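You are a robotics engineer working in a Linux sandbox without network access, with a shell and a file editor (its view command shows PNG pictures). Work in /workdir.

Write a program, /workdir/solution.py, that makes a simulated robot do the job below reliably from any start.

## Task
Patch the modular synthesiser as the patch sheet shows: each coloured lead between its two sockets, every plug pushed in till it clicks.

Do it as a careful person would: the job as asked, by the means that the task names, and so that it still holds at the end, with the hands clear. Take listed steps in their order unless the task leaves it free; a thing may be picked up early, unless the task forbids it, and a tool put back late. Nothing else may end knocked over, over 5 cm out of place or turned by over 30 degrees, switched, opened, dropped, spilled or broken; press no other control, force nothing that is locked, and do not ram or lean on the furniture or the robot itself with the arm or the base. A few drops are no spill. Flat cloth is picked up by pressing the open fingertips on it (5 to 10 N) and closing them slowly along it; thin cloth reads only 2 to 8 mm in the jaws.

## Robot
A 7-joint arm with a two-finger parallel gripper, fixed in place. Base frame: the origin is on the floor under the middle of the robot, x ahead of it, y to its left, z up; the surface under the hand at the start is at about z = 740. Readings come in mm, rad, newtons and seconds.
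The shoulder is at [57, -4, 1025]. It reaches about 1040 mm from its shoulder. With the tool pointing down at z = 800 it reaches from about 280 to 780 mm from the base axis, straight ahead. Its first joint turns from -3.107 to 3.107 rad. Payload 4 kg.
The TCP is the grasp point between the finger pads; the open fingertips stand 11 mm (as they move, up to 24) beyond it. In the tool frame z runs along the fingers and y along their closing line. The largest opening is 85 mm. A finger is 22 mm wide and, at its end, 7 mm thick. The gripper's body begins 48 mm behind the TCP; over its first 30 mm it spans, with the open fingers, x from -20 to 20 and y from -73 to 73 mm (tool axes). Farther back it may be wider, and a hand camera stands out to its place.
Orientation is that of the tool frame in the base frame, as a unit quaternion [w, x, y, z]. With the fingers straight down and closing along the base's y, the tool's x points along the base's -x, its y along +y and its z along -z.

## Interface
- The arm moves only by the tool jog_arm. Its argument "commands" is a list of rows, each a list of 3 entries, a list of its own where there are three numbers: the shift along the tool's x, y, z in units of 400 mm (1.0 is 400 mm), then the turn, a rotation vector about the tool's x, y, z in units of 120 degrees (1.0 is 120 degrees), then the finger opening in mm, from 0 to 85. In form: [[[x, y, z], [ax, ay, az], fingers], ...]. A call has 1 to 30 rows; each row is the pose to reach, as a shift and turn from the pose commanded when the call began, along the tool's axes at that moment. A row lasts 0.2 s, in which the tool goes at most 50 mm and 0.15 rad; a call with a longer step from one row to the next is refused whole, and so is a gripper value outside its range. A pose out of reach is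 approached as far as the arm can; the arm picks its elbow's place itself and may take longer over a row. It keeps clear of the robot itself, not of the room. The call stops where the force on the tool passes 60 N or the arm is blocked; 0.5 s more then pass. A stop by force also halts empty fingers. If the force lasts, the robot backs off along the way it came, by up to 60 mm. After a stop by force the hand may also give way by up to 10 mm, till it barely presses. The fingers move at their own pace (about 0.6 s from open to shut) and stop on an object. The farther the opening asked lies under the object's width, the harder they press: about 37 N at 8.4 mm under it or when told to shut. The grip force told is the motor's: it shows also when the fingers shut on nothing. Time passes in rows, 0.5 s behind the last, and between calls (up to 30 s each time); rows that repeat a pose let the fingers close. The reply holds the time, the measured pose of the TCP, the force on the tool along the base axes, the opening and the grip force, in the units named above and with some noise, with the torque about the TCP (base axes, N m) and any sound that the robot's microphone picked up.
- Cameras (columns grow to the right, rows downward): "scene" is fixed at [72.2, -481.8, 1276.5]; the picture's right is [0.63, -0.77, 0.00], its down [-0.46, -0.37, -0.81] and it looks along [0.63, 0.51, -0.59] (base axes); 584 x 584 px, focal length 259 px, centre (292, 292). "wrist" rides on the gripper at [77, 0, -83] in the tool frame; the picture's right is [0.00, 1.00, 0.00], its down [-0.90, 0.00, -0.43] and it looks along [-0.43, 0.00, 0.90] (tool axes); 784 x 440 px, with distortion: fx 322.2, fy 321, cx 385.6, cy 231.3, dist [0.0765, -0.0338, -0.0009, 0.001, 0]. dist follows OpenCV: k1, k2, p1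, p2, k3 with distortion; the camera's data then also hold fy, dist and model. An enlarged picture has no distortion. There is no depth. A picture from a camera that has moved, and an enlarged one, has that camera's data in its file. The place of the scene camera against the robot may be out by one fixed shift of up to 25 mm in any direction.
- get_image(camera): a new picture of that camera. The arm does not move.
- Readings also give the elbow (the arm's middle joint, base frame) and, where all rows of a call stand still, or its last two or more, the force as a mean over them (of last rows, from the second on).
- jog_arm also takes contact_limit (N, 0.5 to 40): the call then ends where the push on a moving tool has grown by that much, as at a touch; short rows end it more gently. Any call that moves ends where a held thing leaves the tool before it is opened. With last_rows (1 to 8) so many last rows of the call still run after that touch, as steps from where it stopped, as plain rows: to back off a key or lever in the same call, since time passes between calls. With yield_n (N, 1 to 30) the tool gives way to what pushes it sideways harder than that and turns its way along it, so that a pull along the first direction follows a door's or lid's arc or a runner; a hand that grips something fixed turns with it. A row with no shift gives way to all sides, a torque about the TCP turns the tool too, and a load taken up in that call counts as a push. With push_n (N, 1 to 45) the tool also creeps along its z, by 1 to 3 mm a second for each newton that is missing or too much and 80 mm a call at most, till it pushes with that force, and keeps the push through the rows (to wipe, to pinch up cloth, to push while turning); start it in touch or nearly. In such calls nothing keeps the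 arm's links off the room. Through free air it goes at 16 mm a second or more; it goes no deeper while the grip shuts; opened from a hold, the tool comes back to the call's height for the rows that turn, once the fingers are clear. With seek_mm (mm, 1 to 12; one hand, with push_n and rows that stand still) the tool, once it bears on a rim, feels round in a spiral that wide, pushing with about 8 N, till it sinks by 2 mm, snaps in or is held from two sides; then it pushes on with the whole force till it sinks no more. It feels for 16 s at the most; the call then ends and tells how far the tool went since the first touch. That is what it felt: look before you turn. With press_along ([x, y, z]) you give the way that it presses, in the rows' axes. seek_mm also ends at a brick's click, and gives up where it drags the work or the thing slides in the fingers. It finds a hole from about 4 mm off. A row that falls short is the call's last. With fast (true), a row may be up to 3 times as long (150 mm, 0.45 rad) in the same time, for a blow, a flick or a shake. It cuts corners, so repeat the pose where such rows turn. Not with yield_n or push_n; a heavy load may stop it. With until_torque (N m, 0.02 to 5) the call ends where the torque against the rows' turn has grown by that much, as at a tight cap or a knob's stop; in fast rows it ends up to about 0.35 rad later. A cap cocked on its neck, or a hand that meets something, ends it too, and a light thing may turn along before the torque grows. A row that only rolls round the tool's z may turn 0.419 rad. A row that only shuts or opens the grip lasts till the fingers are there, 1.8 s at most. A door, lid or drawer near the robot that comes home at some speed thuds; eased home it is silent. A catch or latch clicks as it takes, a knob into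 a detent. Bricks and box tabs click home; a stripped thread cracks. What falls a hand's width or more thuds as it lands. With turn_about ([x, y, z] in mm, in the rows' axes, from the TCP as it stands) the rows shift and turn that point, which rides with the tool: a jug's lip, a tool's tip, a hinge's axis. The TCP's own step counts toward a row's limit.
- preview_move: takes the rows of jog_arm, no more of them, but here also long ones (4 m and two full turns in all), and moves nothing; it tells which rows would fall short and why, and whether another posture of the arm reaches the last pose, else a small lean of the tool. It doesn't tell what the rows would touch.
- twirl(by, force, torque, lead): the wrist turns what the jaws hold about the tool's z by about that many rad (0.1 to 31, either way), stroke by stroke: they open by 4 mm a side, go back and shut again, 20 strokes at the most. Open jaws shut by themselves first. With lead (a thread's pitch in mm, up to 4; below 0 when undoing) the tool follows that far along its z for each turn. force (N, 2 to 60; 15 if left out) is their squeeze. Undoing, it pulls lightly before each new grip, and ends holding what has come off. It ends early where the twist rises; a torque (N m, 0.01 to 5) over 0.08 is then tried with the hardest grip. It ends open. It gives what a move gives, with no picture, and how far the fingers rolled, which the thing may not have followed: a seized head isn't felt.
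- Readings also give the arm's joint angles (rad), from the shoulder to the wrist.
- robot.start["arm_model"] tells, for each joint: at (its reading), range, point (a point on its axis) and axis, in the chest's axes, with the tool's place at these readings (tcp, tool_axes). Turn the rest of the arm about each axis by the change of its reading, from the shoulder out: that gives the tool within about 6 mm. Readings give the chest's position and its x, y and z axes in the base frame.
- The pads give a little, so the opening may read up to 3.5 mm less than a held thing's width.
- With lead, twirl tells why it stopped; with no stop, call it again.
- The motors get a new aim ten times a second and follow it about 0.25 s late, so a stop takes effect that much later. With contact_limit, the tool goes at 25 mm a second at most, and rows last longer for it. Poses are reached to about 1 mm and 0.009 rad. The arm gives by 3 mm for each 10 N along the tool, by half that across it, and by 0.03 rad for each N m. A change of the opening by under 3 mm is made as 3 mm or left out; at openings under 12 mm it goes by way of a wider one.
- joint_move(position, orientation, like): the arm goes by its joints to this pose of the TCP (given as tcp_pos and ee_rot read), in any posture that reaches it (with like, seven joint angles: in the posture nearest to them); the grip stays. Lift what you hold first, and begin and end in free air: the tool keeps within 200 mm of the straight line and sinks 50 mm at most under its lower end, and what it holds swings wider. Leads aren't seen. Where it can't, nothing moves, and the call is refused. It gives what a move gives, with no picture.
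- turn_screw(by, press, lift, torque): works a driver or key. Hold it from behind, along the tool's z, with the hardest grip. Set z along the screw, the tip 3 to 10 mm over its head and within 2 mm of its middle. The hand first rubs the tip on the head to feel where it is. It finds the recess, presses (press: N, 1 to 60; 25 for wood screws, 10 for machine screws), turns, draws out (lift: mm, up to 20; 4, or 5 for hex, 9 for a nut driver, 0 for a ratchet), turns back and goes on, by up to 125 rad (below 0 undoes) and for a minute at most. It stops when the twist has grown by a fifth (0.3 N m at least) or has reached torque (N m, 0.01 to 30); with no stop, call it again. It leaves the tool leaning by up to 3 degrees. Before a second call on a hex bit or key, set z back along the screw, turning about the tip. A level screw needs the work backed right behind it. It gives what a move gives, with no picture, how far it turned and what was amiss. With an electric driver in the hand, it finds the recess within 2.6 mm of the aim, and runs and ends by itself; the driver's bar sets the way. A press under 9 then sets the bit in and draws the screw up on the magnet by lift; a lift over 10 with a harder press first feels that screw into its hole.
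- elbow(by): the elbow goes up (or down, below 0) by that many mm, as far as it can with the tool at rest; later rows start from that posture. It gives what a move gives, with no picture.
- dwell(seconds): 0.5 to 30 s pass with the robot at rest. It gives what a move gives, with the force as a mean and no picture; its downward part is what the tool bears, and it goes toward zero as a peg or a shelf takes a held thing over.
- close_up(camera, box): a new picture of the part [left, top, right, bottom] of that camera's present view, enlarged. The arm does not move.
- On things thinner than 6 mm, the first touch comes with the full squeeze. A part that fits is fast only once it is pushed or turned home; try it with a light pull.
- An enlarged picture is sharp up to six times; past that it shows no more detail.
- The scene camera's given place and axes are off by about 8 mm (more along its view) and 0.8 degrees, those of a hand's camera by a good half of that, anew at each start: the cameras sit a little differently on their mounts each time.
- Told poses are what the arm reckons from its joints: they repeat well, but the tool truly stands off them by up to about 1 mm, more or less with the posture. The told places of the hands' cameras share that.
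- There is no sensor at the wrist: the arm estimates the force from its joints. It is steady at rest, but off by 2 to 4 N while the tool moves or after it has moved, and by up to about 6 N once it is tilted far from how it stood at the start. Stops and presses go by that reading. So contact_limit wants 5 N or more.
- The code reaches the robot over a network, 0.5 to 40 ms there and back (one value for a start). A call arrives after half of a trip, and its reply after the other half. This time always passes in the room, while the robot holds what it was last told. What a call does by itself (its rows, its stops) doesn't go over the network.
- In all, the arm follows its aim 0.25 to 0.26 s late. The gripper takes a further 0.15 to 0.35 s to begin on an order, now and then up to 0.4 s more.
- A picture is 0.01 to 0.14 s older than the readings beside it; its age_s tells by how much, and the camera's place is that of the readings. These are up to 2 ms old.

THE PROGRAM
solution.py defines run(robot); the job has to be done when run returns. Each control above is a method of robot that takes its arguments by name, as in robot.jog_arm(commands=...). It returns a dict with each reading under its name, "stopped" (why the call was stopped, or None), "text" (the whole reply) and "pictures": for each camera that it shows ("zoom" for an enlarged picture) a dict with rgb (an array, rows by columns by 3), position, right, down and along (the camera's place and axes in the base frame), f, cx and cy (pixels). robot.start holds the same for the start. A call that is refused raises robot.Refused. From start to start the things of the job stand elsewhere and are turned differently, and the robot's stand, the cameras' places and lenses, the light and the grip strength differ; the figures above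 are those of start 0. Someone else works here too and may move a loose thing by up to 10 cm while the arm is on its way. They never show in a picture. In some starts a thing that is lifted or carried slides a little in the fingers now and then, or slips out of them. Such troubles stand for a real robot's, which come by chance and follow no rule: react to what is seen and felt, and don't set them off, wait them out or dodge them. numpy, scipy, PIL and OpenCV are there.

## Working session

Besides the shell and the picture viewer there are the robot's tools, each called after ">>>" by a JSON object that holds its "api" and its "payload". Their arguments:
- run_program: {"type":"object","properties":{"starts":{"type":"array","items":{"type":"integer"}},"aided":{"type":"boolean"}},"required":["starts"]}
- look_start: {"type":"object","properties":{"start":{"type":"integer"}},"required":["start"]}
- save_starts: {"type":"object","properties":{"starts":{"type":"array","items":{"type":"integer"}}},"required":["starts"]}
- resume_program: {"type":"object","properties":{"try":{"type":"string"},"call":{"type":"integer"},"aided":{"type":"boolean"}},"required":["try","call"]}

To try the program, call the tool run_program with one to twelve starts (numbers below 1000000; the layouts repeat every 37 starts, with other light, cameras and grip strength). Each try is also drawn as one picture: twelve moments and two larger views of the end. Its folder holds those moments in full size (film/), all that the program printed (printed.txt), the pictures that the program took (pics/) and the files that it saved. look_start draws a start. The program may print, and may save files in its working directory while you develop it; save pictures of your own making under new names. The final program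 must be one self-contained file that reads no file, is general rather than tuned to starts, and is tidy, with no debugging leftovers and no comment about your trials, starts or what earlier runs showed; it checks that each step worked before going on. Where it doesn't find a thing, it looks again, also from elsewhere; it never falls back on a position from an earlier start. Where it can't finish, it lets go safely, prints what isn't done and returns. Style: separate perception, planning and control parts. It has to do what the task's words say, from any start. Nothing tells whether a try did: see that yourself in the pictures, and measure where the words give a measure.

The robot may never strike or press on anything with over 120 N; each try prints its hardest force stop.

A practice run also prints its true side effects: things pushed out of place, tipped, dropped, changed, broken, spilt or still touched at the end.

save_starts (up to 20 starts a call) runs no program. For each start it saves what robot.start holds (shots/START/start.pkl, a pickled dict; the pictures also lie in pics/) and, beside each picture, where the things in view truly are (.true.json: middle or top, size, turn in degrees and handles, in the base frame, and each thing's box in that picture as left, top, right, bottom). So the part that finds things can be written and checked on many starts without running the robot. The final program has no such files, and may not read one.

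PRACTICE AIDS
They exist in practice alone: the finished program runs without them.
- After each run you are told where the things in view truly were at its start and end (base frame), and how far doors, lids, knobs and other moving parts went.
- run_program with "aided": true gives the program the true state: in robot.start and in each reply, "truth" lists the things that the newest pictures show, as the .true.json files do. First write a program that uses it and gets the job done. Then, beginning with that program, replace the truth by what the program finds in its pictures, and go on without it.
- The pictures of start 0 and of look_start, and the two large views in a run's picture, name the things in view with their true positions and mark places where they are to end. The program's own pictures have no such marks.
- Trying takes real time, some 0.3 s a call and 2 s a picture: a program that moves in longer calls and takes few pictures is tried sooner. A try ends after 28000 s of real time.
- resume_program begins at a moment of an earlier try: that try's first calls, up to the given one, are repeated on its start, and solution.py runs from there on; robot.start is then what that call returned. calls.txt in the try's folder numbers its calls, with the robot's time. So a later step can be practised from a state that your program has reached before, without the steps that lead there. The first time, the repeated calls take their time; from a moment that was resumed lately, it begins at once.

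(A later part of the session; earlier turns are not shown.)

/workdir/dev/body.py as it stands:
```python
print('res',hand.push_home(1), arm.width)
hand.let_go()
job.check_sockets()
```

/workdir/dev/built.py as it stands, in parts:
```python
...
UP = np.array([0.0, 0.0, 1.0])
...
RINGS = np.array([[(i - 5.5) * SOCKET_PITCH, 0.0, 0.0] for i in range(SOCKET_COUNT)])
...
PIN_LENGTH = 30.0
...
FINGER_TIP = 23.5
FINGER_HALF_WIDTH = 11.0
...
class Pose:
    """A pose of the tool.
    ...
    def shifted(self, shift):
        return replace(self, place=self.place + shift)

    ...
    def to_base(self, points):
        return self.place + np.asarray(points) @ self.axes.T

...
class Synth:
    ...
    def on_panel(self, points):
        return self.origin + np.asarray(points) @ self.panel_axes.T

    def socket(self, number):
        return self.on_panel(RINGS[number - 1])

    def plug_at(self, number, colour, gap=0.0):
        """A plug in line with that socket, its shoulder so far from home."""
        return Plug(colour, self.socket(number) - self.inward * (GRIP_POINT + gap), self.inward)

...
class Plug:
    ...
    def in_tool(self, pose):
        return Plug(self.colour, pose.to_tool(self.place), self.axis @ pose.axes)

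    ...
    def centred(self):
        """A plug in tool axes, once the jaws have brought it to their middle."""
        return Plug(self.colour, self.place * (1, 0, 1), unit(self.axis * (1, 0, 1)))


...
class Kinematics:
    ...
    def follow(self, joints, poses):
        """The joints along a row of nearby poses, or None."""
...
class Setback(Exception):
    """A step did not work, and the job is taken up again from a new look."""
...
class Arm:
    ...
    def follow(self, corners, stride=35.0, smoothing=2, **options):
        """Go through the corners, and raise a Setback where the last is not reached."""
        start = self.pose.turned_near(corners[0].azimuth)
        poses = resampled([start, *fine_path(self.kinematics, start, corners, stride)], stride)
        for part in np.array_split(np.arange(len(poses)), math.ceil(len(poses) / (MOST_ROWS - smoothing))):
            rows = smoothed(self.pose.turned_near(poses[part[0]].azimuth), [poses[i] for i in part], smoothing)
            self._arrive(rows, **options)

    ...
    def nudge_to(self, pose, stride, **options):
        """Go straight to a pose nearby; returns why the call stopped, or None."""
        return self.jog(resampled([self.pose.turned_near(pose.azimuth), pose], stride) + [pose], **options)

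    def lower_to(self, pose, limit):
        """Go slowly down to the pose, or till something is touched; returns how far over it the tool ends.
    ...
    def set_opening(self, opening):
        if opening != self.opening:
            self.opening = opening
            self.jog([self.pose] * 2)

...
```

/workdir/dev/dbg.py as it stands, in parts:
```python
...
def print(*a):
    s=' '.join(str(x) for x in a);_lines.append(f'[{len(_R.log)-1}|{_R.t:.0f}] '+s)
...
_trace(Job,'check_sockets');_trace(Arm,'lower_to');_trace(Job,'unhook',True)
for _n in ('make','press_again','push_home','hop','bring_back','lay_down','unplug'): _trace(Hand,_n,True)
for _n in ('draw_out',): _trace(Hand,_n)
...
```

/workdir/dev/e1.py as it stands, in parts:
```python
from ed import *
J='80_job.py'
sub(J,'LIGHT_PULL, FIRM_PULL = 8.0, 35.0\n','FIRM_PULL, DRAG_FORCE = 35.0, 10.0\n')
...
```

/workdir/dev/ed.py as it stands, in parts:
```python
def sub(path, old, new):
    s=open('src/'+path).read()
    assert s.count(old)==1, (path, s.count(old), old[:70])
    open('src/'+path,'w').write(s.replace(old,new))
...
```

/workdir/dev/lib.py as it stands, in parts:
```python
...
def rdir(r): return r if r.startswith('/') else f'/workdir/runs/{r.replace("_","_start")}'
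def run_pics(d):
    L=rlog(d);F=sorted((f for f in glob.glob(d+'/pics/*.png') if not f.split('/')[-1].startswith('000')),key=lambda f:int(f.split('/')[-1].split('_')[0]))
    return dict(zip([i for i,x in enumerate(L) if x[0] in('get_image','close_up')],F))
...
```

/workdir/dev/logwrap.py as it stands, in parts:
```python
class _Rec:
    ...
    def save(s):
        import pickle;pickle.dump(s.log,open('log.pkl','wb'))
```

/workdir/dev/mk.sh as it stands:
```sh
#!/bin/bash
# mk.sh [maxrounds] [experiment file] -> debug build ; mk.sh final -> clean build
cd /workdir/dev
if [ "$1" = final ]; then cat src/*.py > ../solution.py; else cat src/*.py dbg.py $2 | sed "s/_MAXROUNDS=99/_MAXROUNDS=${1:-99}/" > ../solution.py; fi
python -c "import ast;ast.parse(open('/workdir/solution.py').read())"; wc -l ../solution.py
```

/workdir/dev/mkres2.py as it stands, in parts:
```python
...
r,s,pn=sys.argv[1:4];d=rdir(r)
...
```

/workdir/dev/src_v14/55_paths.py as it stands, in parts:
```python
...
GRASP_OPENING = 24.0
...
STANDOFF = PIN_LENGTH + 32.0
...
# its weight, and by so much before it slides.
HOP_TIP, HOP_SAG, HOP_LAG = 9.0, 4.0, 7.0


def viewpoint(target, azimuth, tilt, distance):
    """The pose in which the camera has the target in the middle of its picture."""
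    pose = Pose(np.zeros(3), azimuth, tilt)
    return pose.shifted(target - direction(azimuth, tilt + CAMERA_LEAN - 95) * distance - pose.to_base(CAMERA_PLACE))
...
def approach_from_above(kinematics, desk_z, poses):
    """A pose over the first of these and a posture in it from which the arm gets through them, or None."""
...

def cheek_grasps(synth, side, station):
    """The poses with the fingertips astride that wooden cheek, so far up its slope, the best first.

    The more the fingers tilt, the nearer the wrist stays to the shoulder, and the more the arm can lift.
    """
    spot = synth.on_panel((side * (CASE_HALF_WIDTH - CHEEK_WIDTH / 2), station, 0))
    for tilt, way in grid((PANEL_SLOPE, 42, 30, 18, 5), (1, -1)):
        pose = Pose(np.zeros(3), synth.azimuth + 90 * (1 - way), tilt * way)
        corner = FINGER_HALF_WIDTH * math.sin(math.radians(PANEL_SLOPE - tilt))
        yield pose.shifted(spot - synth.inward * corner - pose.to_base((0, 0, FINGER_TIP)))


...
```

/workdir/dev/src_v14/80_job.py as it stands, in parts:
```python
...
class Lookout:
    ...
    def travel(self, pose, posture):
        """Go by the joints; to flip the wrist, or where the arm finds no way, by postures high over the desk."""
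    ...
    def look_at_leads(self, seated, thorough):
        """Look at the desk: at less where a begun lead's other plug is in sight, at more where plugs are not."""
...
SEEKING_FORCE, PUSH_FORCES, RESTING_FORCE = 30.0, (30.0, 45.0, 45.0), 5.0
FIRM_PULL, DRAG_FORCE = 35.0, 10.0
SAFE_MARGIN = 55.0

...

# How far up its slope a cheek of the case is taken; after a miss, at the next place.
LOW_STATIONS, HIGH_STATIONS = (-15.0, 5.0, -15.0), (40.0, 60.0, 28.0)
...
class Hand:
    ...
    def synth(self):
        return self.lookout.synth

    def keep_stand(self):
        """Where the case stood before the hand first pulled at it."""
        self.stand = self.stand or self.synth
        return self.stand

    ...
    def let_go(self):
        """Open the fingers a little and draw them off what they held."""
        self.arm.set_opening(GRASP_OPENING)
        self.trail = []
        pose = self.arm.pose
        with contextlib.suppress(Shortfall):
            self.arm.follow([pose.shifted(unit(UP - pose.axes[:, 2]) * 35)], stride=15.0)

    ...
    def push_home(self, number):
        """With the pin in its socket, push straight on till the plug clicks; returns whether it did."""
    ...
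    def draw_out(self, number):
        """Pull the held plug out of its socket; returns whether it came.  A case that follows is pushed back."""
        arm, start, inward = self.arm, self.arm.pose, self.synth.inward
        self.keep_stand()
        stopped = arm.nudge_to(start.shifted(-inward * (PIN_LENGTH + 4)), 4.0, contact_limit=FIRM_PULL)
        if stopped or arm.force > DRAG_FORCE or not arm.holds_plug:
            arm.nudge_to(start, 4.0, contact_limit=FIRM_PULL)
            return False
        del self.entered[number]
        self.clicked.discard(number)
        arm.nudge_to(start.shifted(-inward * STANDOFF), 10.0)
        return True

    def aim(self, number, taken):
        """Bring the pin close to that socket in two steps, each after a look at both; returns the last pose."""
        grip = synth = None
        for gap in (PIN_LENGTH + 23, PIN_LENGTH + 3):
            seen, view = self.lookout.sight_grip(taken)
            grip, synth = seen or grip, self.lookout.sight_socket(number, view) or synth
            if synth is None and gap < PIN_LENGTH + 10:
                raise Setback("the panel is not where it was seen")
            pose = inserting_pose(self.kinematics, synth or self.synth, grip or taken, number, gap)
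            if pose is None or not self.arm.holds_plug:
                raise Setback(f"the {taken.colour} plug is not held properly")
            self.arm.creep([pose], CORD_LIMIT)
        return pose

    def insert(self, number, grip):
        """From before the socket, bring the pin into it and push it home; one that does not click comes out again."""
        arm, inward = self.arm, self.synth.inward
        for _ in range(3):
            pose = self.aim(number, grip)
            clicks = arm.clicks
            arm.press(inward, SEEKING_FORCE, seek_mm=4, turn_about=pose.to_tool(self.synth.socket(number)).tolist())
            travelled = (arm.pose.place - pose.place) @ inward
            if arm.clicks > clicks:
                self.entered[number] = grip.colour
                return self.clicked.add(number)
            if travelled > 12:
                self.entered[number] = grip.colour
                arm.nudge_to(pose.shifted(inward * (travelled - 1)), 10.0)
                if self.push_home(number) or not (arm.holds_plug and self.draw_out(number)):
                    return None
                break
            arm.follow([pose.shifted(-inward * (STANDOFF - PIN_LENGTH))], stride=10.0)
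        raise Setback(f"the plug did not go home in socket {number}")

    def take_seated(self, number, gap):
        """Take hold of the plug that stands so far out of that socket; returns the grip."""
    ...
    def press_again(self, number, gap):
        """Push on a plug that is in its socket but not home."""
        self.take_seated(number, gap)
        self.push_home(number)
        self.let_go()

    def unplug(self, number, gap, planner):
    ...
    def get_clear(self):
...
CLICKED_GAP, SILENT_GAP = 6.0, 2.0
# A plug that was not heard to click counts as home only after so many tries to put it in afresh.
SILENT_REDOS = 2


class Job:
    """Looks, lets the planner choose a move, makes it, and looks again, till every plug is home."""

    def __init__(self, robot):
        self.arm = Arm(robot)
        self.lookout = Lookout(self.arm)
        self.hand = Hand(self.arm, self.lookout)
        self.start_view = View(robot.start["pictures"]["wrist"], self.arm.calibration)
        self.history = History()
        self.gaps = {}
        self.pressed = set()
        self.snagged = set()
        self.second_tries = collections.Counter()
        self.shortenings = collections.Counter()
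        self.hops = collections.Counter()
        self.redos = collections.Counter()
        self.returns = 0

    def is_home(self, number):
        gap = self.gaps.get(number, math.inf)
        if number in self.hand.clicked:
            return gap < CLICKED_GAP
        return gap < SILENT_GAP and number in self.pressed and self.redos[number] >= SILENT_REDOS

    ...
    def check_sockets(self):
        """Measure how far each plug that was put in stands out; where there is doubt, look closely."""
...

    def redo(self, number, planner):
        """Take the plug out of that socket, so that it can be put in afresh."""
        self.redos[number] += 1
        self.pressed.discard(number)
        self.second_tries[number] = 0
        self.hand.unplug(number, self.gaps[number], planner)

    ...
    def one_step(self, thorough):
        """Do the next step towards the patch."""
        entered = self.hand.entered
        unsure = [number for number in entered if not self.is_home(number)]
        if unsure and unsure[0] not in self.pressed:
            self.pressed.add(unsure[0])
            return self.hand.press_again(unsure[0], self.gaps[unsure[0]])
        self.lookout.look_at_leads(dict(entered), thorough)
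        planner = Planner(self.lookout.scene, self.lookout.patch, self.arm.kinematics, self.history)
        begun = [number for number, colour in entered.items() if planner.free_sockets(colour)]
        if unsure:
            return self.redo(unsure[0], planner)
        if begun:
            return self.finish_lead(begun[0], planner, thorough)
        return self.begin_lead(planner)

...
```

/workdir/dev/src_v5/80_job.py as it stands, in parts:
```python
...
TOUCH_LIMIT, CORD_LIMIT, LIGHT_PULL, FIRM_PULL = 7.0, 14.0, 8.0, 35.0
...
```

```bash
cd /workdir/runs; grep -l "draw_out" 0[2-4]*/trace.txt | while read f; do echo "$f: $(grep -E 'draw_out' $f | sed -E 's/ +/ /g' | tr '\n' ';' | cut -c1-200)"; done | tail -30; echo; echo "push_home counts, 04x:"; grep -c push_home 04*/trace.txt | grep -v ':0' | tr '\n' ' '; ls -d *start220; grep -n "def clears_things" -A28 ../dev/src/50_kin.py
```

```text
022_start27/trace.txt: [409|1165] draw_out False;[443|1278] draw_out True;[515|1512] draw_out False;
023_start113/trace.txt: [269|755] draw_out True;
023_start125/trace.txt: [448|1134] draw_out True;
023_start126/trace.txt: [319|831] draw_out False;[428|1120] draw_out True;
023_start138/trace.txt: [294|915] draw_out False;[549|1776] draw_out True;
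033_start209/trace.txt: [235|763] draw_out True;
034_start222/trace.txt: [271|783] draw_out False;
034_start223/trace.txt: [221|574] draw_out True;
034_start236/trace.txt: [236|681] draw_out False;[274|777] draw_out True;
034_start241/trace.txt: [292|950] draw_out False;[483|1498] draw_out False;[575|1733] draw_out False;
035_start220/trace.txt: [410|1286] draw_out False;[460|1451] draw_out True;[470|1472] draw_out False;[512|1598] draw_out True;[522|1619] draw_out False;[572|1817] draw_out True;[582|1838] draw_out False;[632|2036] draw_out T
035_start273/trace.txt: [157|454] draw_out False;[598|1657] draw_out False;[644|1812] draw_out True;
038_start220/trace.txt: [2|1292] draw_out True;[15|1323] draw_out True;[28|1355] draw_out True;[41|1387] draw_out True;
040_start273/trace.txt: [2|457] draw_out False;
041_start236/trace.txt: [2|683] draw_out True;[15|717] draw_out False;
045_start331/trace.txt: [320|994] draw_out True;
045_start347/trace.txt: [446|1325] draw_out True;
046_start372/trace.txt: [150|428] draw_out False;

push_home counts, 04x:
041_start236/trace.txt:1 043_start236/trace.txt:1 044_start273/trace.txt:1 045_start347/trace.txt:1 045_start352/trace.txt:2 045_start360/trace.txt:1 046_start372/trace.txt:2 047_start398/trace.txt:1 034_start220
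035_start220
036_start220
037_start220
038_start220
039_start220
223:def clears_things(pose, opening, synth, margin=3.0):
224-    """Whether the hand keeps clear of the desk, the case and the things behind it."""
225-    points = pose.to_base(hand_outline(opening))
226-    _, front, height = synth.desk_coordinates(points).T
227-    return (synth.case_distance(points).min() > margin and height.min() > min(margin, 0) - 0.5
228-            and np.all((front > BACKGROUND_FRONT) | (height > BACKGROUND_HEIGHT)))
229-
230-
231-def row_count(first, second, stride):
232-    """How many rows it takes from one pose to the other."""
233-    azimuth, tilt, lean = second.azimuth - first.azimuth, second.tilt - first.tilt, second.lean - first.lean
234-    skew = math.sin(math.radians(max(abs(first.lean), abs(second.lean))))
235-    turn = math.sqrt(azimuth ** 2 + tilt ** 2 + lean ** 2 + 2 * abs(azimuth * tilt) * skew)
236-    return max(np.linalg.norm(second.place - first.place) / stride, turn / ROW_TURN)
237-
238-
239-def resampled(corners, stride):
240-    """Evenly spaced poses through the corners, without the first one."""
241-    marks = np.cumsum([0] + [row_count(a, b, stride) + 1e-6 for a, b in zip(corners, corners[1:])])
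242-    poses = []
243-    for mark in np.linspace(0, marks[-1], math.ceil(marks[-1]) + 1)[1:]:
244-        i = min(np.searchsorted(marks, mark), len(corners) - 1)
245-        poses.append(corners[i - 1].blend(corners[i], (mark - marks[i - 1]) / (marks[i] - marks[i - 1])))
246-    return poses
247-
248-
249-def smoothed(start, poses, length):
250-    """A running mean over the poses; one as long as a hanging plug's swing keeps it still."""
251-    table = np.array([[*p.place, p.azimuth, p.tilt, p.lean]
```

```bash
cd /workdir/dev; sed -n 195,222p src/50_kin.py; ./tr.sh 035_220 | sed -n '/\[39[0-9]/,$p' | head -40; for r in 036 037 038 039; do echo $r; head -c 600 ../runs/${r}_start220/trace.txt; done; ./tr.sh 045_331 | grep -B8 -A6 draw_out; ./tr.sh 045_347 | grep -B8 -A6 draw_out;  ./tr.sh 046_372 | grep -B8 -A10 draw_out; python - <<'E'
from lib import *
P=run_pics(rdir('035_220'));print([(i,f.split('/')[-1]) for i,f in P.items() if 385<i<425])
E
```

```text
        droop = math.acos((span ** 2 + FOREARM ** 2 - UPPER_ARM ** 2) / (2 * span * FOREARM))
        forearm = direction(azimuth_of(wrist), math.degrees(math.asin(wrist[2] / span) - droop))
        return int(forearm @ fingers < math.cos(self.limits[5, 1] - 0.04))

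    def leaning_out(self, pose):
        """The pose with the fingers pointing outward, the more the farther it is from the shoulder."""
        angle = np.interp(np.linalg.norm((pose.place - self.shoulder)[:2]), (330, 630), (0, 32))
        turn = math.radians(pose.azimuth - self.bearing(pose.place))
        return replace(pose, tilt=angle * math.cos(turn), lean=-angle * math.sin(turn))

    def within_reach(self, pose):
        """The pose, moved level toward or away from the shoulder until it is in reach."""
        outward = heading(self.bearing(pose.place))
        side = self.overreach(pose)
        if not side:
            return pose
        short, enough = 0.0, 8.0
        while enough < 400 and self.overreach(pose.shifted(-side * enough * outward)) == side:
            short, enough = enough, enough * 1.5
        for _ in range(5):
            middle = (short + enough) / 2
            if self.overreach(pose.shifted(-side * middle * outward)) == side:
                short = middle
            else:
                enough = middle
        return pose.shifted(-side * enough * outward)


036
037
[2|143]   sight_grip [ 4.5 -0.4 19. ] th18.5
[2|143]   socket [-0.4  0.4 -0. ]
[4|144]   sight_grip [ 4.6 -0.4 18.8] th18.7
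[4|144]   socket [-0.3  0.4 -0. ]
[6|146]   sight_grip [ 4.9 -0.1 18.8] th18.5
[8|152]    ~ jog_arm the tool went since the first touch: [15.9, -1.7, -12.3] | heard: snap | stopped in row 10: it sank and bears again, or is held from two sides; the commanded pose is now 
[8|152] RES tip (0, 0) t 5.6 went 34.9 tilt -1.6 az -0.1 clicks 1
[11|154] RES   case [ 0.  0. 57.] 0.0 15.2 [8.2, -4.5, -23.7]
[12|154]   sight_grip [ 5.8 -0.5 17.8] th30.0
[13|154]   socket None
[15|156]038
[2|1292]   draw_out True
[2|1292] F 6.320601237224193 True 0.8306623862918076
[3|1292]   sight_grip [ 5.9 -0.6 19.3] th20.5
[3|1292]   socket [-0.1  0.5 -0. ]
[5|1293]   sight_grip [ 6.  -0.  19.2] th20.5
[5|1293]   socket [-0.5  0.7 -0. ]
[6|1295] sweep 
[9|1311]    ~ jog_arm the tool went since the first touch: [11.4, -2.1, -10.3] | stopped in row 10: it sank and bears again, or is held from two sides; the commanded pose is now the measured o
[10|1312] push_home 8
[15|1323]   draw_out True
[16|1323]   sight_grip [ 7.8 -0.5 19.2] th18.6
[16|1323]   socket [-0.2  0.5  0. ]
[18|1324]   sight_gr039
[0|0] reach 0
[3|1293]    ~ jog_arm stopped in row 6: the force on the tool changed by as much as was asked; the commanded pose now lies on the row's line, as far along as the tool got
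[3|1293] landed [ 0.3 -0.   0.4] 1.0
[6|1296]    ~ jog_arm stopped in row 7: the force on the tool changed by as much as was asked; the commanded pose now lies on the row's line, as far along as the tool got
[6|1296] swept [ -0.5 -17.2   0.8] 3.5
[8|1298] reach 0
[11|1302]    ~ jog_arm stopped in row 7: the force on the tool changed by as much as was asked; the commanded pose now lies on the row's line, as far a[274|848]   lowered short by 7.5
[275|850] Setback: the fingers did not get down beside the plug
[287|899] make red@[-112 89 7.] az85 tilt0.0 f0 l0 -> [-160 125 7.] turn40 
[301|923]  ~ CONTACT
[301|923]   lowered short by 2.1
[307|947] Setback: the other red plug cannot be taken
[313|966] unplug 5 -0.8 
[319|993]  ~ heard: pop
[320|994]   draw_out True
[320|994] lay_down  5 [-1.4  0 18.8] th22.0 None
[332|1043] make green@[-275 143 7.] az-171 tilt18.0 f0 l0 -> 7 park[268 98.] turn-189 bend-1 
[364|1145] make green@[150 117 7.] az-84 tilt0.0 f0 l0 -> [198 81 7.] turn0 
[388|1205] make green@[186 83 7.] az-74 tilt18.0 f0 l0 -> 10 turn74 
[421|1293] make purple@[489 -5 7.] az-163 tilt18.0 f0 l0 -> 9 park[340 90.] turn163 bend1 
[448|1375] make purple@[269 117 7.] az-67 tilt18.0 f0 l0 -> 11 turn67 
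[337|928] bring_back
[340|933] Setback: CONTACT
[354|980] make green@[-275 54 7.] az-174 tilt18.0 f0 l0 -> 10 park[376 50.] turn174 draw[-493 61.] bend-1 
[399|1139] Setback: the other green plug cannot be taken
[407|1187] make green@[125 169 7.] az158 tilt18.0 f0 l0 -> 7 turn-158 
[415|1213] Setback: the green plug does not lie as it was seen
[439|1297] unplug 10 1.4 
[445|1323]  ~ heard: pop
[446|1325]   draw_out True
[446|1325] lay_down  10 [-1.4  0 18.8] th22.0 None
[470|1415] make green@[ 63 114 7.] az-4 tilt14.0 f0 l0 -> 7 park[268 50.] turn4 bend1 
[486|1454] bring_back
[489|1459] Setback: the plug sits too far turned in the fingers
[519|1559] make purple@[ 409 -155 7.] az-137 tilt0.0 f1 l0 -> [ 435 -101 7.] turn0 
[533|1586]  ~ CONTACT
== 046_372
[18|53] make blue@[-46 162 7.] az-118 tilt18.0 f0 l0 -> 6 park[-268 100.] turn118 bend-1 
[45|132] make blue@[-196 110 7.] az64 tilt22.0 f0 l0 -> 4 turn-64 
[82|232] make red@[305 70 7.] az-170 tilt18.0 f0 l0 -> 5 park[-304 100.] turn170 draw[536 56.] bend1 
[115|337] make red@[-156 117 7.] az71 tilt27.0 f0 l0 -> 1 turn-71 
[138|402]  ~ went: [5.1, 3.7, -4.2]
[139|403] push_home 1
[142|411]  ~ the held thing left the tool
[150|428]   draw_out False
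[164|473]   socket_gap 1 red 13.0
[164|473]   gaps {6: 1.2, 4: 0.0, 5: 1.2, 1: 13.0}
[164|473] press_again 1 13.0
[173|503] push_home 1
[174|505]  ~ heard: snap
[185|529] make yellow@[-370 155 7.] az164 tilt18.0 f0 l0 -> 8 park[364 100.] turn-164 bend1 
[214|631]  ~ went: [-0.4, 0.7, -0.7]
[222|654]  ~ went: [-0.1, 0.5, -0.8]
[230|677]  ~ went: [0.5, 0.2, -0.3]
[231|679] lay_down  8 [ 7.8 -9.6 18.9] th18.3 [570.10442356 113.7091855  740.53671483]
[(388, '436_zoom.png'), (390, '438_zoom.png'), (396, '444_zoom.png'), (399, '448_zoom.png'), (400, '449_wrist.png'), (402, '451_zoom.png'), (403, '452_wrist.png'), (420, '469_wrist.png'), (422, '471_zoom.png'), (424, '474_zoom.png')]head: cannot open '../runs/036_start220/trace.txt' for reading: No such file or directory
```

```bash
cd /workdir/dev; python - <<'E'
from ed import *
sub('55_paths.py','''def cheek_grasps(synth, side, station):''','''def brush_approach(kinematics, synth, number, way):
    """The ends of a stroke of the fingertips up (1) or down (-1) the panel, astride the plug in that socket,
    and the way to it; or None."""
    for tilt in BRUSH_TILTS[way]:
        pose = Pose(np.zeros(3), synth.azimuth, tilt)
        corner = pose.to_base((-FINGER_HALF_WIDTH, 0, FINGER_TIP))
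        first, last = (pose.shifted(synth.on_panel(RINGS[number - 1] + (0, way * station, 0)) - corner)
                       for station in BRUSH_STROKE)
        near, off = first.shifted(-synth.inward * 8), last.shifted(-synth.inward * 18)
        approach = approach_from_above(kinematics, synth.desk_z, [near.shifted(UP * 45), near, first, last, off])
        if approach:
            return first, last, approach
    return None


def cheek_grasps(synth, side, station):''')
sub('55_paths.py','''HOP_TIP, HOP_SAG, HOP_LAG = 9.0, 4.0, 7.0
''','''HOP_TIP, HOP_SAG, HOP_LAG = 9.0, 4.0, 7.0

# A cord is brushed out from under a plug between these distances from the socket, with the fingers so tilted.
BRUSH_STROKE = (-14.0, 22.0)
BRUSH_TILTS = {-1: (-5.0, 5.0, 15.0, 25.0), 1: (22.0, 30.0, 12.0, 40.0)}
''')
sub('80_job.py','''FIRM_PULL, DRAG_FORCE = 35.0, 10.0
''','''FIRM_PULL, DRAG_FORCE, BRUSH_FORCE = 35.0, 10.0, 22.0
''')
sub('80_job.py','''# How far up its slope a cheek''','''# A plug that stops no farther than this from home may have a cord under its shoulder.
PINCH_GAP = 11.0

# How far up its slope a cheek''')
sub('80_job.py','''        """From before the socket, bring the pin into it and push it home; one that does not click comes out again."""''','''        """From before the socket, bring the pin into it and push it home; one that sticks early comes out again."""''')
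sub('80_job.py','''                if self.push_home(number) or not (arm.holds_plug and self.draw_out(number)):
                    return None
''','''                nearly_home = travelled > PIN_LENGTH + 3 - PINCH_GAP
                if self.push_home(number) or nearly_home or not (arm.holds_plug and self.draw_out(number)):
                    return None
''')
sub('80_job.py','''        self.take_seated(number, gap)
        self.push_home(number)
        self.let_go()
''','''        self.keep_stand()
        self.take_seated(number, gap)
        self.push_home(number)
        self.let_go()

    def brush(self, number, way):
        """Stroke up (1) or down (-1) the panel on both sides of that plug, to push a cord out from under it."""
        arm, inward = self.arm, self.synth.inward
        stroke = brush_approach(self.kinematics, self.synth, number, way)
        if stroke is None:
            raise Setback(f"the panel round socket {number} is out of reach")
        first, last, approach = stroke
        self.lookout.travel(*approach)
        arm.set_opening(GRASP_OPENING)
        arm.follow([first.shifted(UP * 45 - inward * 8)], stride=25.0)
        if arm.lower_to(first.shifted(-inward * 8), CORD_LIMIT) > 3:
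            raise Setback(f"the fingers did not get down beside the plug in socket {number}")
        arm.nudge_to(first.shifted(inward * 3), 1.0, contact_limit=TOUCH_LIMIT)
        clear = -inward * np.clip((first.place - arm.pose.place) @ inward + 1.5, -1.0, 3.0)
        arm.nudge_to(first.shifted(clear), 2.0)
        arm.nudge_to(last.shifted(clear), 2.0, contact_limit=BRUSH_FORCE)
        arm.nudge_to(arm.pose.shifted(-inward * 18), 4.0, contact_limit=CORD_LIMIT)
        self.let_go()
''')
sub('80_job.py','''SILENT_REDOS = 2
''','''SILENT_REDOS = 2

# The ways, down and up the panel, in which a cord is brushed out from under a plug.
BRUSH_WAYS = (-1, 1)
''')
sub('80_job.py','''        self.redos = collections.Counter()
''','''        self.redos = collections.Counter()
        self.brushings = collections.Counter()
''')
sub('80_job.py','''    def redo(self, number, planner):
        """Take the plug out of that socket, so that it can be put in afresh."""
        self.redos[number] += 1
        self.pressed.discard(number)
        self.second_tries[number] = 0
''','''    def may_pinch(self, number):
        """Whether that plug stands out by about a cord's thickness, and a way is left to brush the cord out."""
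        return SILENT_GAP <= self.gaps[number] < PINCH_GAP and self.brushings[number] < len(BRUSH_WAYS)

    def free_shoulder(self, number):
        self.brushings[number] += 1
        self.hand.brush(number, BRUSH_WAYS[self.brushings[number] - 1])
        self.pressed.discard(number)

    def redo(self, number, planner):
        """Take the plug out of that socket, so that it can be put in afresh."""
        self.redos[number] += 1
        self.pressed.discard(number)
        self.second_tries[number] = self.brushings[number] = 0
''')
sub('80_job.py','''        self.lookout.look_at_leads(dict(entered), thorough)
''','''        if unsure and self.may_pinch(unsure[0]):
            return self.free_shoulder(unsure[0])
        self.lookout.look_at_leads(dict(entered), thorough)
''')
E
sed -i "s/for _n in ('make','press_again',/for _n in ('make','brush','press_again',/" dbg.py
cat > /tmp/bodyB.py <<'E'
taken=sy.plug_at(2,'yellow',STANDOFF).in_tool(arm.pose).centred()
_jog=arm.jog
def jog(poses,**o):
    r=_jog(poses,**o);s=lo.synth
    if o: print('     jog',{k:v for k,v in o.items() if k in('push_n','contact_limit','seek_mm')},'corner',((arm.pose.to_base((-11,0,23.5))-s.socket(2))@s.panel_axes).round(1),'F',(np.array(arm.reading['ft_force'])@s.panel_axes).round(1),'w',arm.width)
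    return r
arm.jog=jog
hand.insert(2,taken);hand.let_go()
job.pressed.add(2)
for k in range(4):
    job.check_sockets()
    if job.is_home(2): break
    try: job.one_step(False)
    except Setback as e: print('Setback:',e);hand.get_clear()
    if 2 in hand.clicked: break
E
python mkres2.py 050_1013 1013 310 "{1:'red',5:'red',4:'blue',6:'blue'}" "{1,4,5,6}" 0.0 /tmp/bodyB.py
```

```text
2836 ../solution.py
[ 1.06 -2.4  -3.16 -0.01 -0.   -0.  ] [ 0.18 -0.36] [256.42 446.41 797.56] 40.32081948207415
```

>>> {"api": "resume_program", "payload": {"try": "050_start1013", "call": 294}}

```text
start 1013: the program ran to its end; ended at 935 s after 63 calls; force stops 0; side effects: none; picture: runs/054_start1013/film.png
truly, at the start (base frame, mm): red synthesiser lead middle [432.0, 294.0, 743.0]; red synthesiser plug middle [337.0, 221.0, 747.0], turned -41.0 degrees; red synthesiser plug middle [372.0, 191.0, 747.0], turned -41.0 degrees; yellow synthesiser lead middle [40.0, 786.0, 743.0]; yellow synthesiser plug middle [-86.0, 736.0, 747.0], turned -59.0 degrees; yellow synthesiser plug middle [-62.0, 697.0, 747.0], turned -59.0 degrees; blue synthesiser lead middle [156.0, 403.0, 743.0]; blue synthesiser plug middle [247.0, 324.0, 747.0], turned 60.0 degrees; blue synthesiser plug middle [270.0, 363.0, 747.0], turned 60.0 degrees; green synthesiser lead middle [202.0, 710.0, 743.0]; green synthesiser plug middle [83.0, 690.0, 747.0], turned -70.0 degrees; green synthesiser plug middle [99.0, 647.0, 747.0], turned -70.0 degrees; purple synthesiser lead middle [634.0, 294.0, 743.0]; purple synthesiser plug middle [591.0, 181.0, 747.0], turned -10.0 degrees; purple synthesiser plug middle [636.0, 173.0, 747.0], turned -10.0 degrees
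truly, at the end (base frame, mm): red synthesiser lead middle [130.0, 559.0, 822.0]; red synthesiser plug middle [134.0, 606.0, 800.0], turned 115.0 degrees; red synthesiser plug middle [223.0, 493.0, 800.0], turned 127.0 degrees; yellow synthesiser lead middle [82.0, 445.0, 768.0]; yellow synthesiser plug middle [222.0, 339.0, 748.0], turned 69.0 degrees; yellow synthesiser plug middle [156.0, 578.0, 800.0], turned 137.0 degrees; blue synthesiser lead middle [148.0, 415.0, 814.0]; blue synthesiser plug middle [245.0, 465.0, 800.0], turned 129.0 degrees; blue synthesiser plug middle [200.0, 521.0, 800.0], turned 157.0 degrees; green synthesiser lead middle [180.0, 708.0, 743.0]; green synthesiser plug middle [62.0, 651.0, 748.0], turned -54.0 degrees; green synthesiser plug middle [99.0, 648.0, 748.0], turned -68.0 degrees; purple synthesiser lead middle [634.0, 294.0, 743.0]; purple synthesiser plug middle [591.0, 181.0, 747.0], turned -10.0 degrees; purple synthesiser plug middle [636.0, 173.0, 747.0], turned -10.0 degrees; modular synthesiser middle [309.0, 492.0, 804.0], turned -52.0 degrees
[63|935] Patched: red 1 to 5, yellow 2 to 8, blue 4 to 6, green 7 to 10, purple 9 to 11 | setbacks 0 | real 246
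```

```bash
cd /workdir/runs/$(ls /workdir/runs | tail -1); pwd; cat trace.txt | cut -c1-170; ls pics | grep png | tr '\n' ' '
```

```text
/workdir/runs/054_start1013
[1|0]   sight_grip [ 2.  0. 21.] th17.4
[1|0]   socket [-0.4  0.2 -0. ]
[2|784]      jog {'contact_limit': 14.0} corner [-0.6  2.7 60.6] F [ 0.5 -0.3 -0.7] w 14.9
[3|784]   sight_grip [ 2.5  0.3 20.7] th17.8
[3|784]   socket [-0.7  0.1  0. ]
[4|785]      jog {'contact_limit': 14.0} corner [-0.9  2.6 40.5] F [-0.2  0.5 -0.2] w 14.9
[5|793]    ~ jog_arm the tool went since the first touch: [10.0, 8.6, -10.9] | stopped in row 10: it sank and bears again, or is held from two sides; the commanded pose i
[5|793]      jog {'push_n': 30.0, 'seek_mm': 4} corner [-0.5  1.5  9.1] F [ 1.  -1.4  0.7] w 14.9
[6|794] push_home 2
[7|796]      jog {'push_n': 30.0} corner [-0.7  1.2  8.7] F [ 8.4  0.2 30.5] w 14.9
[8|799]      jog {'push_n': 5.0} corner [-0.8  0.8  8.7] F [ 1.2 -1.2  4.6] w 14.9
[9|801]      jog {'push_n': 45.0} corner [-2.3  4.6 -4.6] F [ 5.5  7.9 29.2] w 14.9
[10|804]      jog {'push_n': 5.0} corner [-3.4  7.8 -8.8] F [-2.6  6.9  4.4] w 14.9
[14|811]      jog {'push_n': 45.0} corner [-3.3  2.4  6.1] F [ 5.7  4.1 44. ] w 14.9
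[15|813]      jog {'push_n': 5.0} corner [-3.4  1.7  7.4] F [-2.4  2.6  5.6] w 14.3
[18|821]      jog {'contact_limit': 14.0} corner [ -6.3 125.5  65.8] F [ 1.6 -1.3  0.6] w 24.0
[25|834]   socket_gap 1 red -0.8
[29|846]   socket_gap 5 red -0.8
[33|857]   socket_gap 2 yellow 2.5
[33|857]   gaps {1: -0.8, 5: -0.8, 4: 2.6, 6: -16.1, 2: 2.5}
[33|857] brush 2 -1
[41|885]      jog {'contact_limit': 14.0} corner [-0.  14.5  8.3] F [ 0.4 -0.2  0.1] w 24.0
[42|888]      jog {'contact_limit': 7.0} corner [-0.3 13.7 -2.4] F [0.8 0.1 0. ] w 24.0
[44|894]      jog {'contact_limit': 22.0} corner [  0.5 -21.7  -1.2] F [1.1 1.6 0.3] w 24.0
[45|896]      jog {'contact_limit': 14.0} corner [  0.3 -21.7  16.6] F [-0.  -0.6 -0.7] w 24.0
[47|902]      jog {'contact_limit': 14.0} corner [ -5.3 105.8  93. ] F [ 1.8 -2.4 -0.6] w 24.0
[54|915]   socket_gap 2 yellow 4.5
[54|915]   gaps {1: -1.1, 5: -1.9, 4: 1.8, 6: -0.1, 2: 4.5}
[54|915] press_again 2 4.5
[58|926]      jog {'contact_limit': 7.0} corner [-0.1 -0.3 14.9] F [ 0.3  0.9 -0.4] w 24.0
[59|927] push_home 2
[60|929]    ~ jog_arm heard: snap
[60|929]      jog {'push_n': 30.0} corner [-0.4  0.1 10. ] F [ 9.8  4.3 30.3] w 14.3
[61|932]      jog {'push_n': 5.0} corner [-0.3 -0.4 10.2] F [1.7 0.8 5.2] w 14.3
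[63|935] Patched: red 1 to 5, yellow 2 to 8, blue 4 to 6, green 7 to 10, purple 9 to 11
340_zoom.png 342_zoom.png 361_wrist.png 363_zoom.png 365_zoom.png 367_zoom.png 369_zoom.png 371_zoom.png 373_zoom.png 391_wrist.png 393_zoom.png 395_zoom.png 
```

```bash
cd /workdir/dev; python - <<'E'
from ed import *
sub('80_job.py','''# A plug that stops no farther than this from home may have a cord under its shoulder.
PINCH_GAP = 11.0''','''# A plug that stops between these distances from home may have a cord under its shoulder.
LEAST_PINCH, MOST_PINCH = 1.0, 11.0''')
sub('80_job.py','travelled > PIN_LENGTH + 3 - PINCH_GAP','travelled > PIN_LENGTH + 3 - MOST_PINCH')
sub('80_job.py','SILENT_GAP <= self.gaps[number] < PINCH_GAP and','LEAST_PINCH < self.gaps[number] < MOST_PINCH and')
sub('80_job.py','first.shifted(inward * 3), 1.0','first.shifted(inward * 6), 1.0')
sub('80_job.py','+ 1.5, -1.0, 3.0)','+ 1.5, -4.5, 4.0)')
from PIL import Image, ImageDraw
R='/workdir/runs/'
names=[R+'054_start1013/pics/371_zoom',R+'054_start1013/pics/395_zoom',R+'035_start220/pics/471_zoom',R+'035_start220/pics/474_zoom']
W,H=784,440
im=Image.new('RGB',(W*2,H*2))
for i,n in enumerate(names):
    a=Image.open(n+'.png').convert('RGB')
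    a.thumbnail((W,H)); ImageDraw.Draw(a).text((5,5),n[14:],fill='white'); im.paste(a,((i%2)*W,(i//2)*H))
im.save('/tmp/m2.png')
E
awk -F'[][|]' '$2>=380 && $2<=462' ../runs/035_start220/trace.txt | cut -c1-150; sed -n 408,426p ../runs/035_start220/calls.txt | tr '\n' ';'
```

```text
[380|1202] survey 9 y(-409,107,74)
[380|1202] make yellow@[-409.  107.    7.] az74 tilt18.0 f0 l0 -> 8 parkNone turn-74 
[388|1230]   plug [-410.3  106.8    7.2] az71.5 p-0.1
[390|1232]   plug [-410.3  106.9    7.2] az71.7 p-0.2
[396|1240]   sight_grip [ 3.3 -0.2 19.5] th18.8
[399|1267]   sight_grip [ 3.2 -0.1 19.9] th18.6
[400|1267]   socket [-0.   0.3 -0.4]
[402|1268]   sight_grip [ 3.5 -0.2 20.2] th18.4
[403|1268]   socket [-0.  -0.  -0.2]
[405|1276]    ~ jog_arm the tool went since the first touch: [13.3, -1.7, -10.1] | stopped in row 10: it sank and bears again, or is held from two sid
[406|1277] push_home 8
[410|1286]    ~ jog_arm stopped in row 3: the force on the tool changed by as much as was asked; the commanded pose now lies on the row's line, as far
[410|1286]   draw_out False
[424|1335]   socket_gap 8 yellow 5.0
[424|1335]   gaps {4: -0.1, 6: 2.3, 10: -1.0, 7: -1.0, 5: -0.4, 1: 0.0, 9: 0.6, 11: 1.2, 2: -2.5, 8: 5.0}
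[424|1335] press_again 8 5.0
[433|1364] push_home 8
[446|1402]   socket_gap 8 yellow 3.3
[446|1402]   gaps {4: -0.2, 6: 4.9, 10: 0.8, 7: 1.9, 5: -0.3, 1: 0.2, 9: -0.6, 11: 2.2, 2: 0.2, 8: 3.3}
[450|1412] survey 10 
[450|1412] unplug 8 3.3 
[460|1451]   draw_out True
[460|1451] lay_down  8 [-1.4  0.  18.8] th22.0 None
[461|1451]   sight_grip [-0.9 -0.3 19.9] th22.7
[461|1451]   socket [-0.3 -0.3  0. ]
408 1282.0 s jog_arm;409 1284.6 s jog_arm;410 1285.8 s jog_arm;411 1287.3 s jog_arm;412 1288.9 s jog_arm;413 1293.5 s jog_arm;414 1297.5 s joint_move;415 1301.2 s joint_move;416 1308.6 s joint_move;417 1312.3 s joint_move;418 1315.4 s joint_move;419 1316.7 s jog_arm;420 1316.7 s get_image;421 1320.5 s joint_move;422 1320.5 s close_up;423 1334.8 s joint_move;424 1334.8 s close_up;425 1336.4 s joint_move;426 1340.1 s joint_move;
```

View /tmp/m2.png

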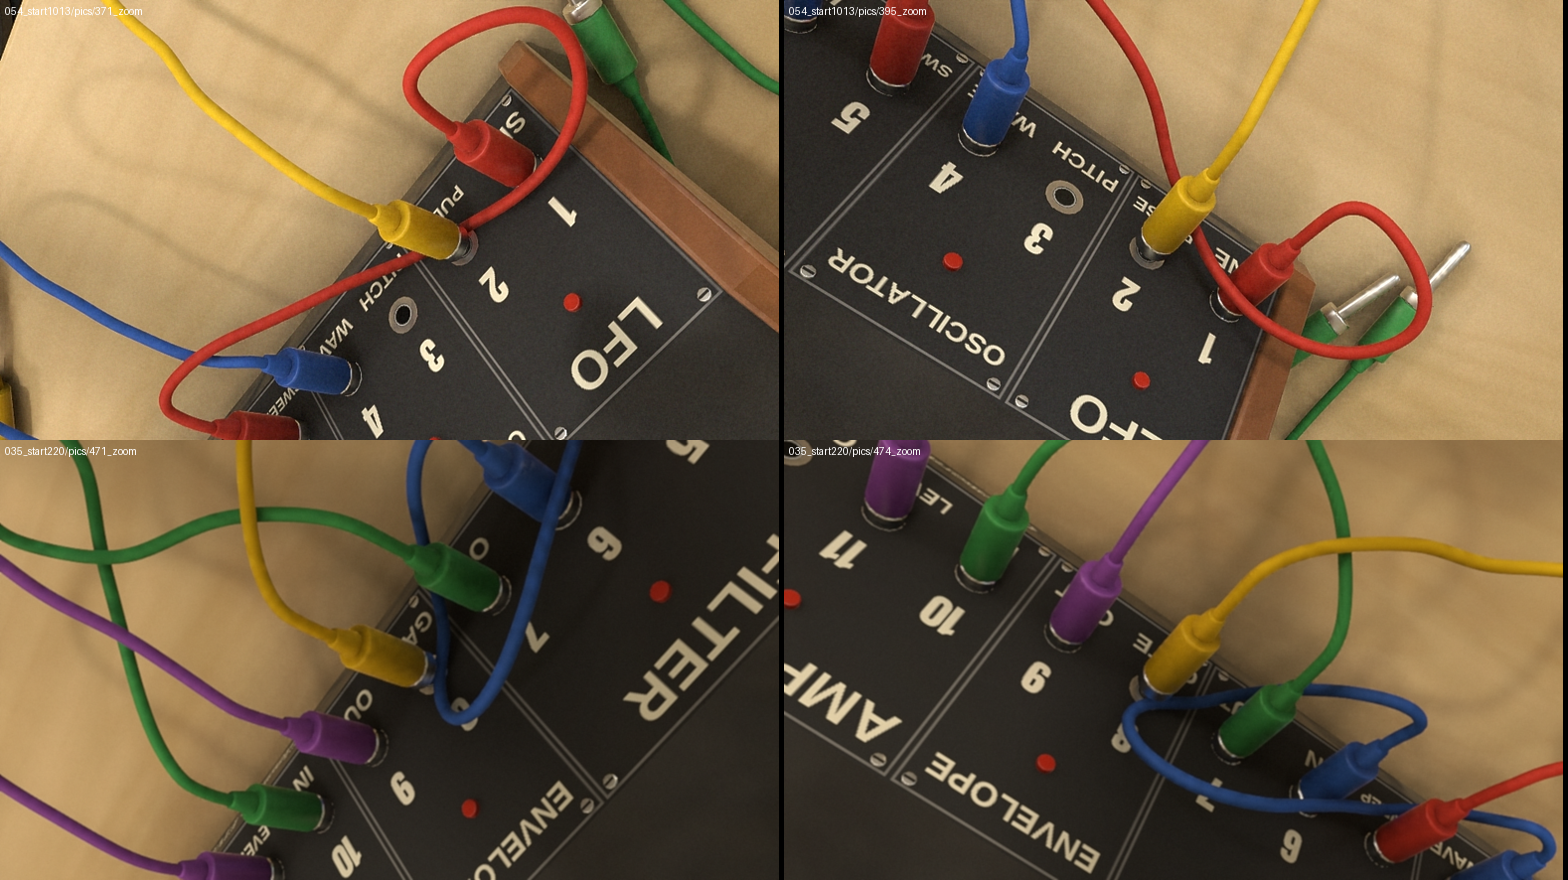

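```bash
cd /workdir/dev; cat > /tmp/bodyC.py <<'E'
_jog=arm.jog
def jog(poses,**o):
    r=_jog(poses,**o);s=lo.synth
    if o: print('     jog',{k:v for k,v in o.items() if k in('push_n','contact_limit','seek_mm')},'corner',((arm.pose.to_base((-11,0,23.5))-s.socket(8))@s.panel_axes).round(1),'F',(np.array(arm.reading['ft_force'])@s.panel_axes).round(1),'w',arm.width)
    return r
arm.jog=jog
job.pressed.add(8)
for k in range(4):
    job.check_sockets()
    if job.is_home(8): break
    try: job.one_step(False)
    except Setback as e: print('Setback:',e);hand.get_clear()
    if 8 in hand.clicked: break
E
python mkres.py 035_220 419 "{1:'red',5:'red',4:'blue',6:'blue',7:'green',10:'green',9:'purple',11:'purple',2:'yellow',8:'yellow'}" "{1,4,5,6,7,10,9,11,2}" /tmp/bodyC.py
```

```text
2836 ../solution.py
```

>>> {"api": "resume_program", "payload": {"try": "035_start220", "call": 419}}

```text
start 220: the program ran to its end; ended at 1659 s after 98 calls; force stops 0; side effects: none; picture: runs/055_start220/film.png
truly, at the start (base frame, mm): red synthesiser lead middle [436.0, -273.0, 743.0]; red synthesiser plug middle [333.0, -213.0, 747.0], turned -109.0 degrees; red synthesiser plug middle [318.0, -256.0, 747.0], turned -109.0 degrees; yellow synthesiser lead middle [537.0, 415.0, 743.0]; yellow synthesiser plug middle [405.0, 444.0, 747.0], turned -93.0 degrees; yellow synthesiser plug middle [403.0, 398.0, 747.0], turned -93.0 degrees; blue synthesiser lead middle [312.0, 65.0, 743.0]; blue synthesiser plug middle [305.0, -56.0, 747.0], turned 8.0 degrees; blue synthesiser plug middle [351.0, -49.0, 747.0], turned 8.0 degrees; green synthesiser lead middle [435.0, 266.0, 743.0]; green synthesiser plug middle [315.0, 280.0, 747.0], turned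 -86.0 degrees; green synthesiser plug middle [319.0, 234.0, 747.0], turned -86.0 degrees; purple synthesiser lead middle [484.0, -447.0, 743.0]; purple synthesiser plug middle [363.0, -445.0, 747.0], turned -80.0 degrees; purple synthesiser plug middle [371.0, -491.0, 747.0], turned -80.0 degrees; modular synthesiser middle [499.0, -10.0, 804.0], turned -97.0 degrees
truly, at the end (base frame, mm): red synthesiser lead middle [359.0, 127.0, 830.0]; red synthesiser plug middle [457.0, 194.0, 800.0], turned 21.0 degrees; red synthesiser plug middle [440.0, 51.0, 801.0], turned 74.0 degrees; yellow synthesiser lead middle [339.0, 70.0, 825.0]; yellow synthesiser plug middle [453.0, 158.0, 800.0], turned 83.0 degrees; yellow synthesiser plug middle [423.0, -56.0, 803.0], turned 112.0 degrees; blue synthesiser lead middle [417.0, 8.0, 813.0]; blue synthesiser plug middle [436.0, 16.0, 800.0], turned 60.0 degrees; blue synthesiser plug middle [444.0, 87.0, 800.0], turned 82.0 degrees; green synthesiser lead middle [330.0, -63.0, 817.0]; green synthesiser plug middle [431.0, -20.0, 800.0], turned 57.0 degrees; green synthesiser plug middle [418.0, -127.0, 800.0], turned 83.0 degrees; purple synthesiser lead middle [310.0, -111.0, 829.0]; purple synthesiser plug middle [414.0, -163.0, 800.0], turned 54.0 degrees; purple synthesiser plug middle [422.0, -92.0, 800.0], turned 85.0 degrees; modular synthesiser middle [500.0, -10.0, 804.0], turned -97.0 degrees
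[98|1659] The plug in socket 8 looks home, but was not heard to click. | setbacks 0 | real 641
```

```bash
cd /workdir/runs/$(ls /workdir/runs | tail -1); pwd; cat trace.txt | cut -c1-170; ls pics | grep png | tr '\n' ' '
```

```text
/workdir/runs/055_start220
[6|1336]   socket_gap 8 yellow 4.5
[6|1336]   gaps {1: -0.4, 5: -1.4, 4: -1.1, 6: 0.1, 7: -1.4, 10: -1.1, 9: 0.4, 11: 1.0, 2: -2.7, 8: 4.5}
[6|1336] brush 8 -1
[14|1363]      jog {'contact_limit': 14.0} corner [-0.5 13.8  8.1] F [ 0.5 -0.4  0.6] w 23.5
[15|1366]    ~ jog_arm stopped in row 13: the force on the tool changed by as much as was asked; the commanded pose now lies on the row's line, as far along as the tool g
[15|1366]      jog {'contact_limit': 7.0} corner [-0.2 14.  -1.4] F [ 0.7 -0.4  2. ] w 23.5
[17|1371]      jog {'contact_limit': 22.0} corner [  0.2 -22.2   0.7] F [-1.8  1.   2.6] w 24.0
[18|1373]      jog {'contact_limit': 14.0} corner [  0.5 -21.9  17.8] F [-0.  -0.1 -1.6] w 23.5
[20|1380]      jog {'contact_limit': 14.0} corner [ 0.2 97.2 95.9] F [-0.4 -1.3 -0.8] w 23.5
[27|1402]   socket_gap 6 blue -0.3
[31|1412]   socket_gap 8 yellow 5.1
[31|1412]   gaps {1: 1.1, 5: -0.5, 4: 1.4, 6: -0.3, 7: -0.9, 10: 0.9, 9: 0.6, 11: 1.9, 2: 0.1, 8: 5.1}
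[31|1412] press_again 8 5.1
[39|1444]      jog {'contact_limit': 7.0} corner [-0.7 -0.4 15.4] F [-1.4 -1.2 -1.5] w 24.0
[40|1446] push_home 8
[41|1448]      jog {'push_n': 30.0} corner [-0.  -0.7 12.9] F [-0.4  4.4 29.7] w 14.3
[42|1451]      jog {'push_n': 5.0} corner [-0.3 -0.9 13.3] F [-0.   1.9  4.9] w 14.3
[43|1453]      jog {'push_n': 45.0} corner [-0.2 -1.2 10.8] F [-0.5  7.8 43.8] w 14.3
[44|1456]      jog {'push_n': 5.0} corner [-0.2 -1.1 12.4] F [-0.5  2.1  4.4] w 14.3
[45|1458]      jog {'push_n': 45.0} corner [-0.2 -2.1  8.8] F [-1.5  8.2 43. ] w 14.3
[46|1461]      jog {'push_n': 5.0} corner [-0.1 -1.9  8.9] F [-0.6  2.   5.8] w 14.3
[49|1468]      jog {'contact_limit': 14.0} corner [ -0.7 113.4  72.8] F [ 0.2  0.4 -0.9] w 24.4
[56|1493]   socket_gap 6 blue -0.9
[60|1522]   socket_gap 8 yellow 4.0
[60|1522]   gaps {1: 0.1, 5: -0.5, 4: 2.1, 6: -0.9, 7: -0.2, 10: 0.6, 9: 0.4, 11: 1.6, 2: -1.0, 8: 4.0}
[60|1522] brush 8 1
[64|1544]      jog {'contact_limit': 14.0} corner [ -0.2 -14.1   8.3] F [-2.   1.4 -0.9] w 23.5
[65|1546]    ~ jog_arm stopped in row 10: the force on the tool changed by as much as was asked; the commanded pose now lies on the row's line, as far along as the tool g
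[65|1546]      jog {'contact_limit': 7.0} corner [ -0.2 -13.5   2.1] F [-1.8  1.9  1. ] w 24.0
[67|1552]      jog {'contact_limit': 22.0} corner [ 0.1 20.4  3.6] F [-0.3 -3.3 -1.3] w 23.5
[68|1554]      jog {'contact_limit': 14.0} corner [-0.3 20.8 21.5] F [-0.7  1.2 -1.9] w 23.5
[70|1559]      jog {'contact_limit': 14.0} corner [ -0.5 102.5  87.7] F [-0.7  1.3 -0.8] w 23.5
[77|1584]   socket_gap 6 blue -0.6
[81|1612]   socket_gap 8 yellow 3.8
[81|1612]   gaps {1: 0.7, 5: -0.2, 4: 1.1, 6: -0.6, 7: 0.0, 10: -0.9, 9: 0.7, 11: 1.7, 2: -1.2, 8: 3.8}
[81|1612] press_again 8 3.8
[89|1640]      jog {'contact_limit': 7.0} corner [ 0.4  0.1 14.4] F [-0.9 -0.8 -0.2] w 24.0
[90|1641] push_home 8
[91|1644]      jog {'push_n': 30.0} corner [-0.7 -0.5 13. ] F [-2.8  5.7 31.3] w 14.3
[92|1646]      jog {'push_n': 5.0} corner [-0.9 -0.4 13.8] F [-2.2  2.   5.4] w 14.3
[93|1649]      jog {'push_n': 45.0} corner [-0.8 -1.1 12. ] F [-3.7  7.9 44.5] w 14.3
[94|1651]      jog {'push_n': 5.0} corner [-0.6 -0.6 13.6] F [-2.9  2.5  6.4] w 14.3
[95|1654]      jog {'push_n': 45.0} corner [-0.9 -1.4 10.2] F [-3.7  7.6 45.2] w 14.3
[96|1656]      jog {'push_n': 5.0} corner [-0.8 -1.1 10.9] F [-3.   2.2  5.9] w 14.3
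[98|1659] Patched: red 1 to 5, yellow 2 to 8, blue 4 to 6, green 7 to 10, purple 9 to 11
[98|1659] The plug in socket 8 looks home, but was not heard to click.
471_wrist.png 473_zoom.png 476_zoom.png 493_wrist.png 495_zoom.png 497_zoom.png 500_zoom.png 502_zoom.png 523_wrist.png 525_zoom.png 528_zoom.png 530_zoom.png 532_zoom.png 545_wrist.png 547_zoom.png 550_zoom.png 552_zoom.png 554_zoom.png 
```

```bash
cd /workdir/dev; cp final_v14.py ../solution.py; python - <<'E'
from PIL import Image, ImageDraw
R='/workdir/runs/055_start220/pics/'
names=['500_zoom','502_zoom','552_zoom','554_zoom']
W,H=784,440
im=Image.new('RGB',(W*2,H*2))
for i,n in enumerate(names):
    a=Image.open(R+n+'.png').convert('RGB')
    a.thumbnail((W,H)); ImageDraw.Draw(a).text((5,5),n,fill='white'); im.paste(a,((i%2)*W,(i//2)*H))
im.save('/tmp/m3.png')
E
```

```text
(no output)
```

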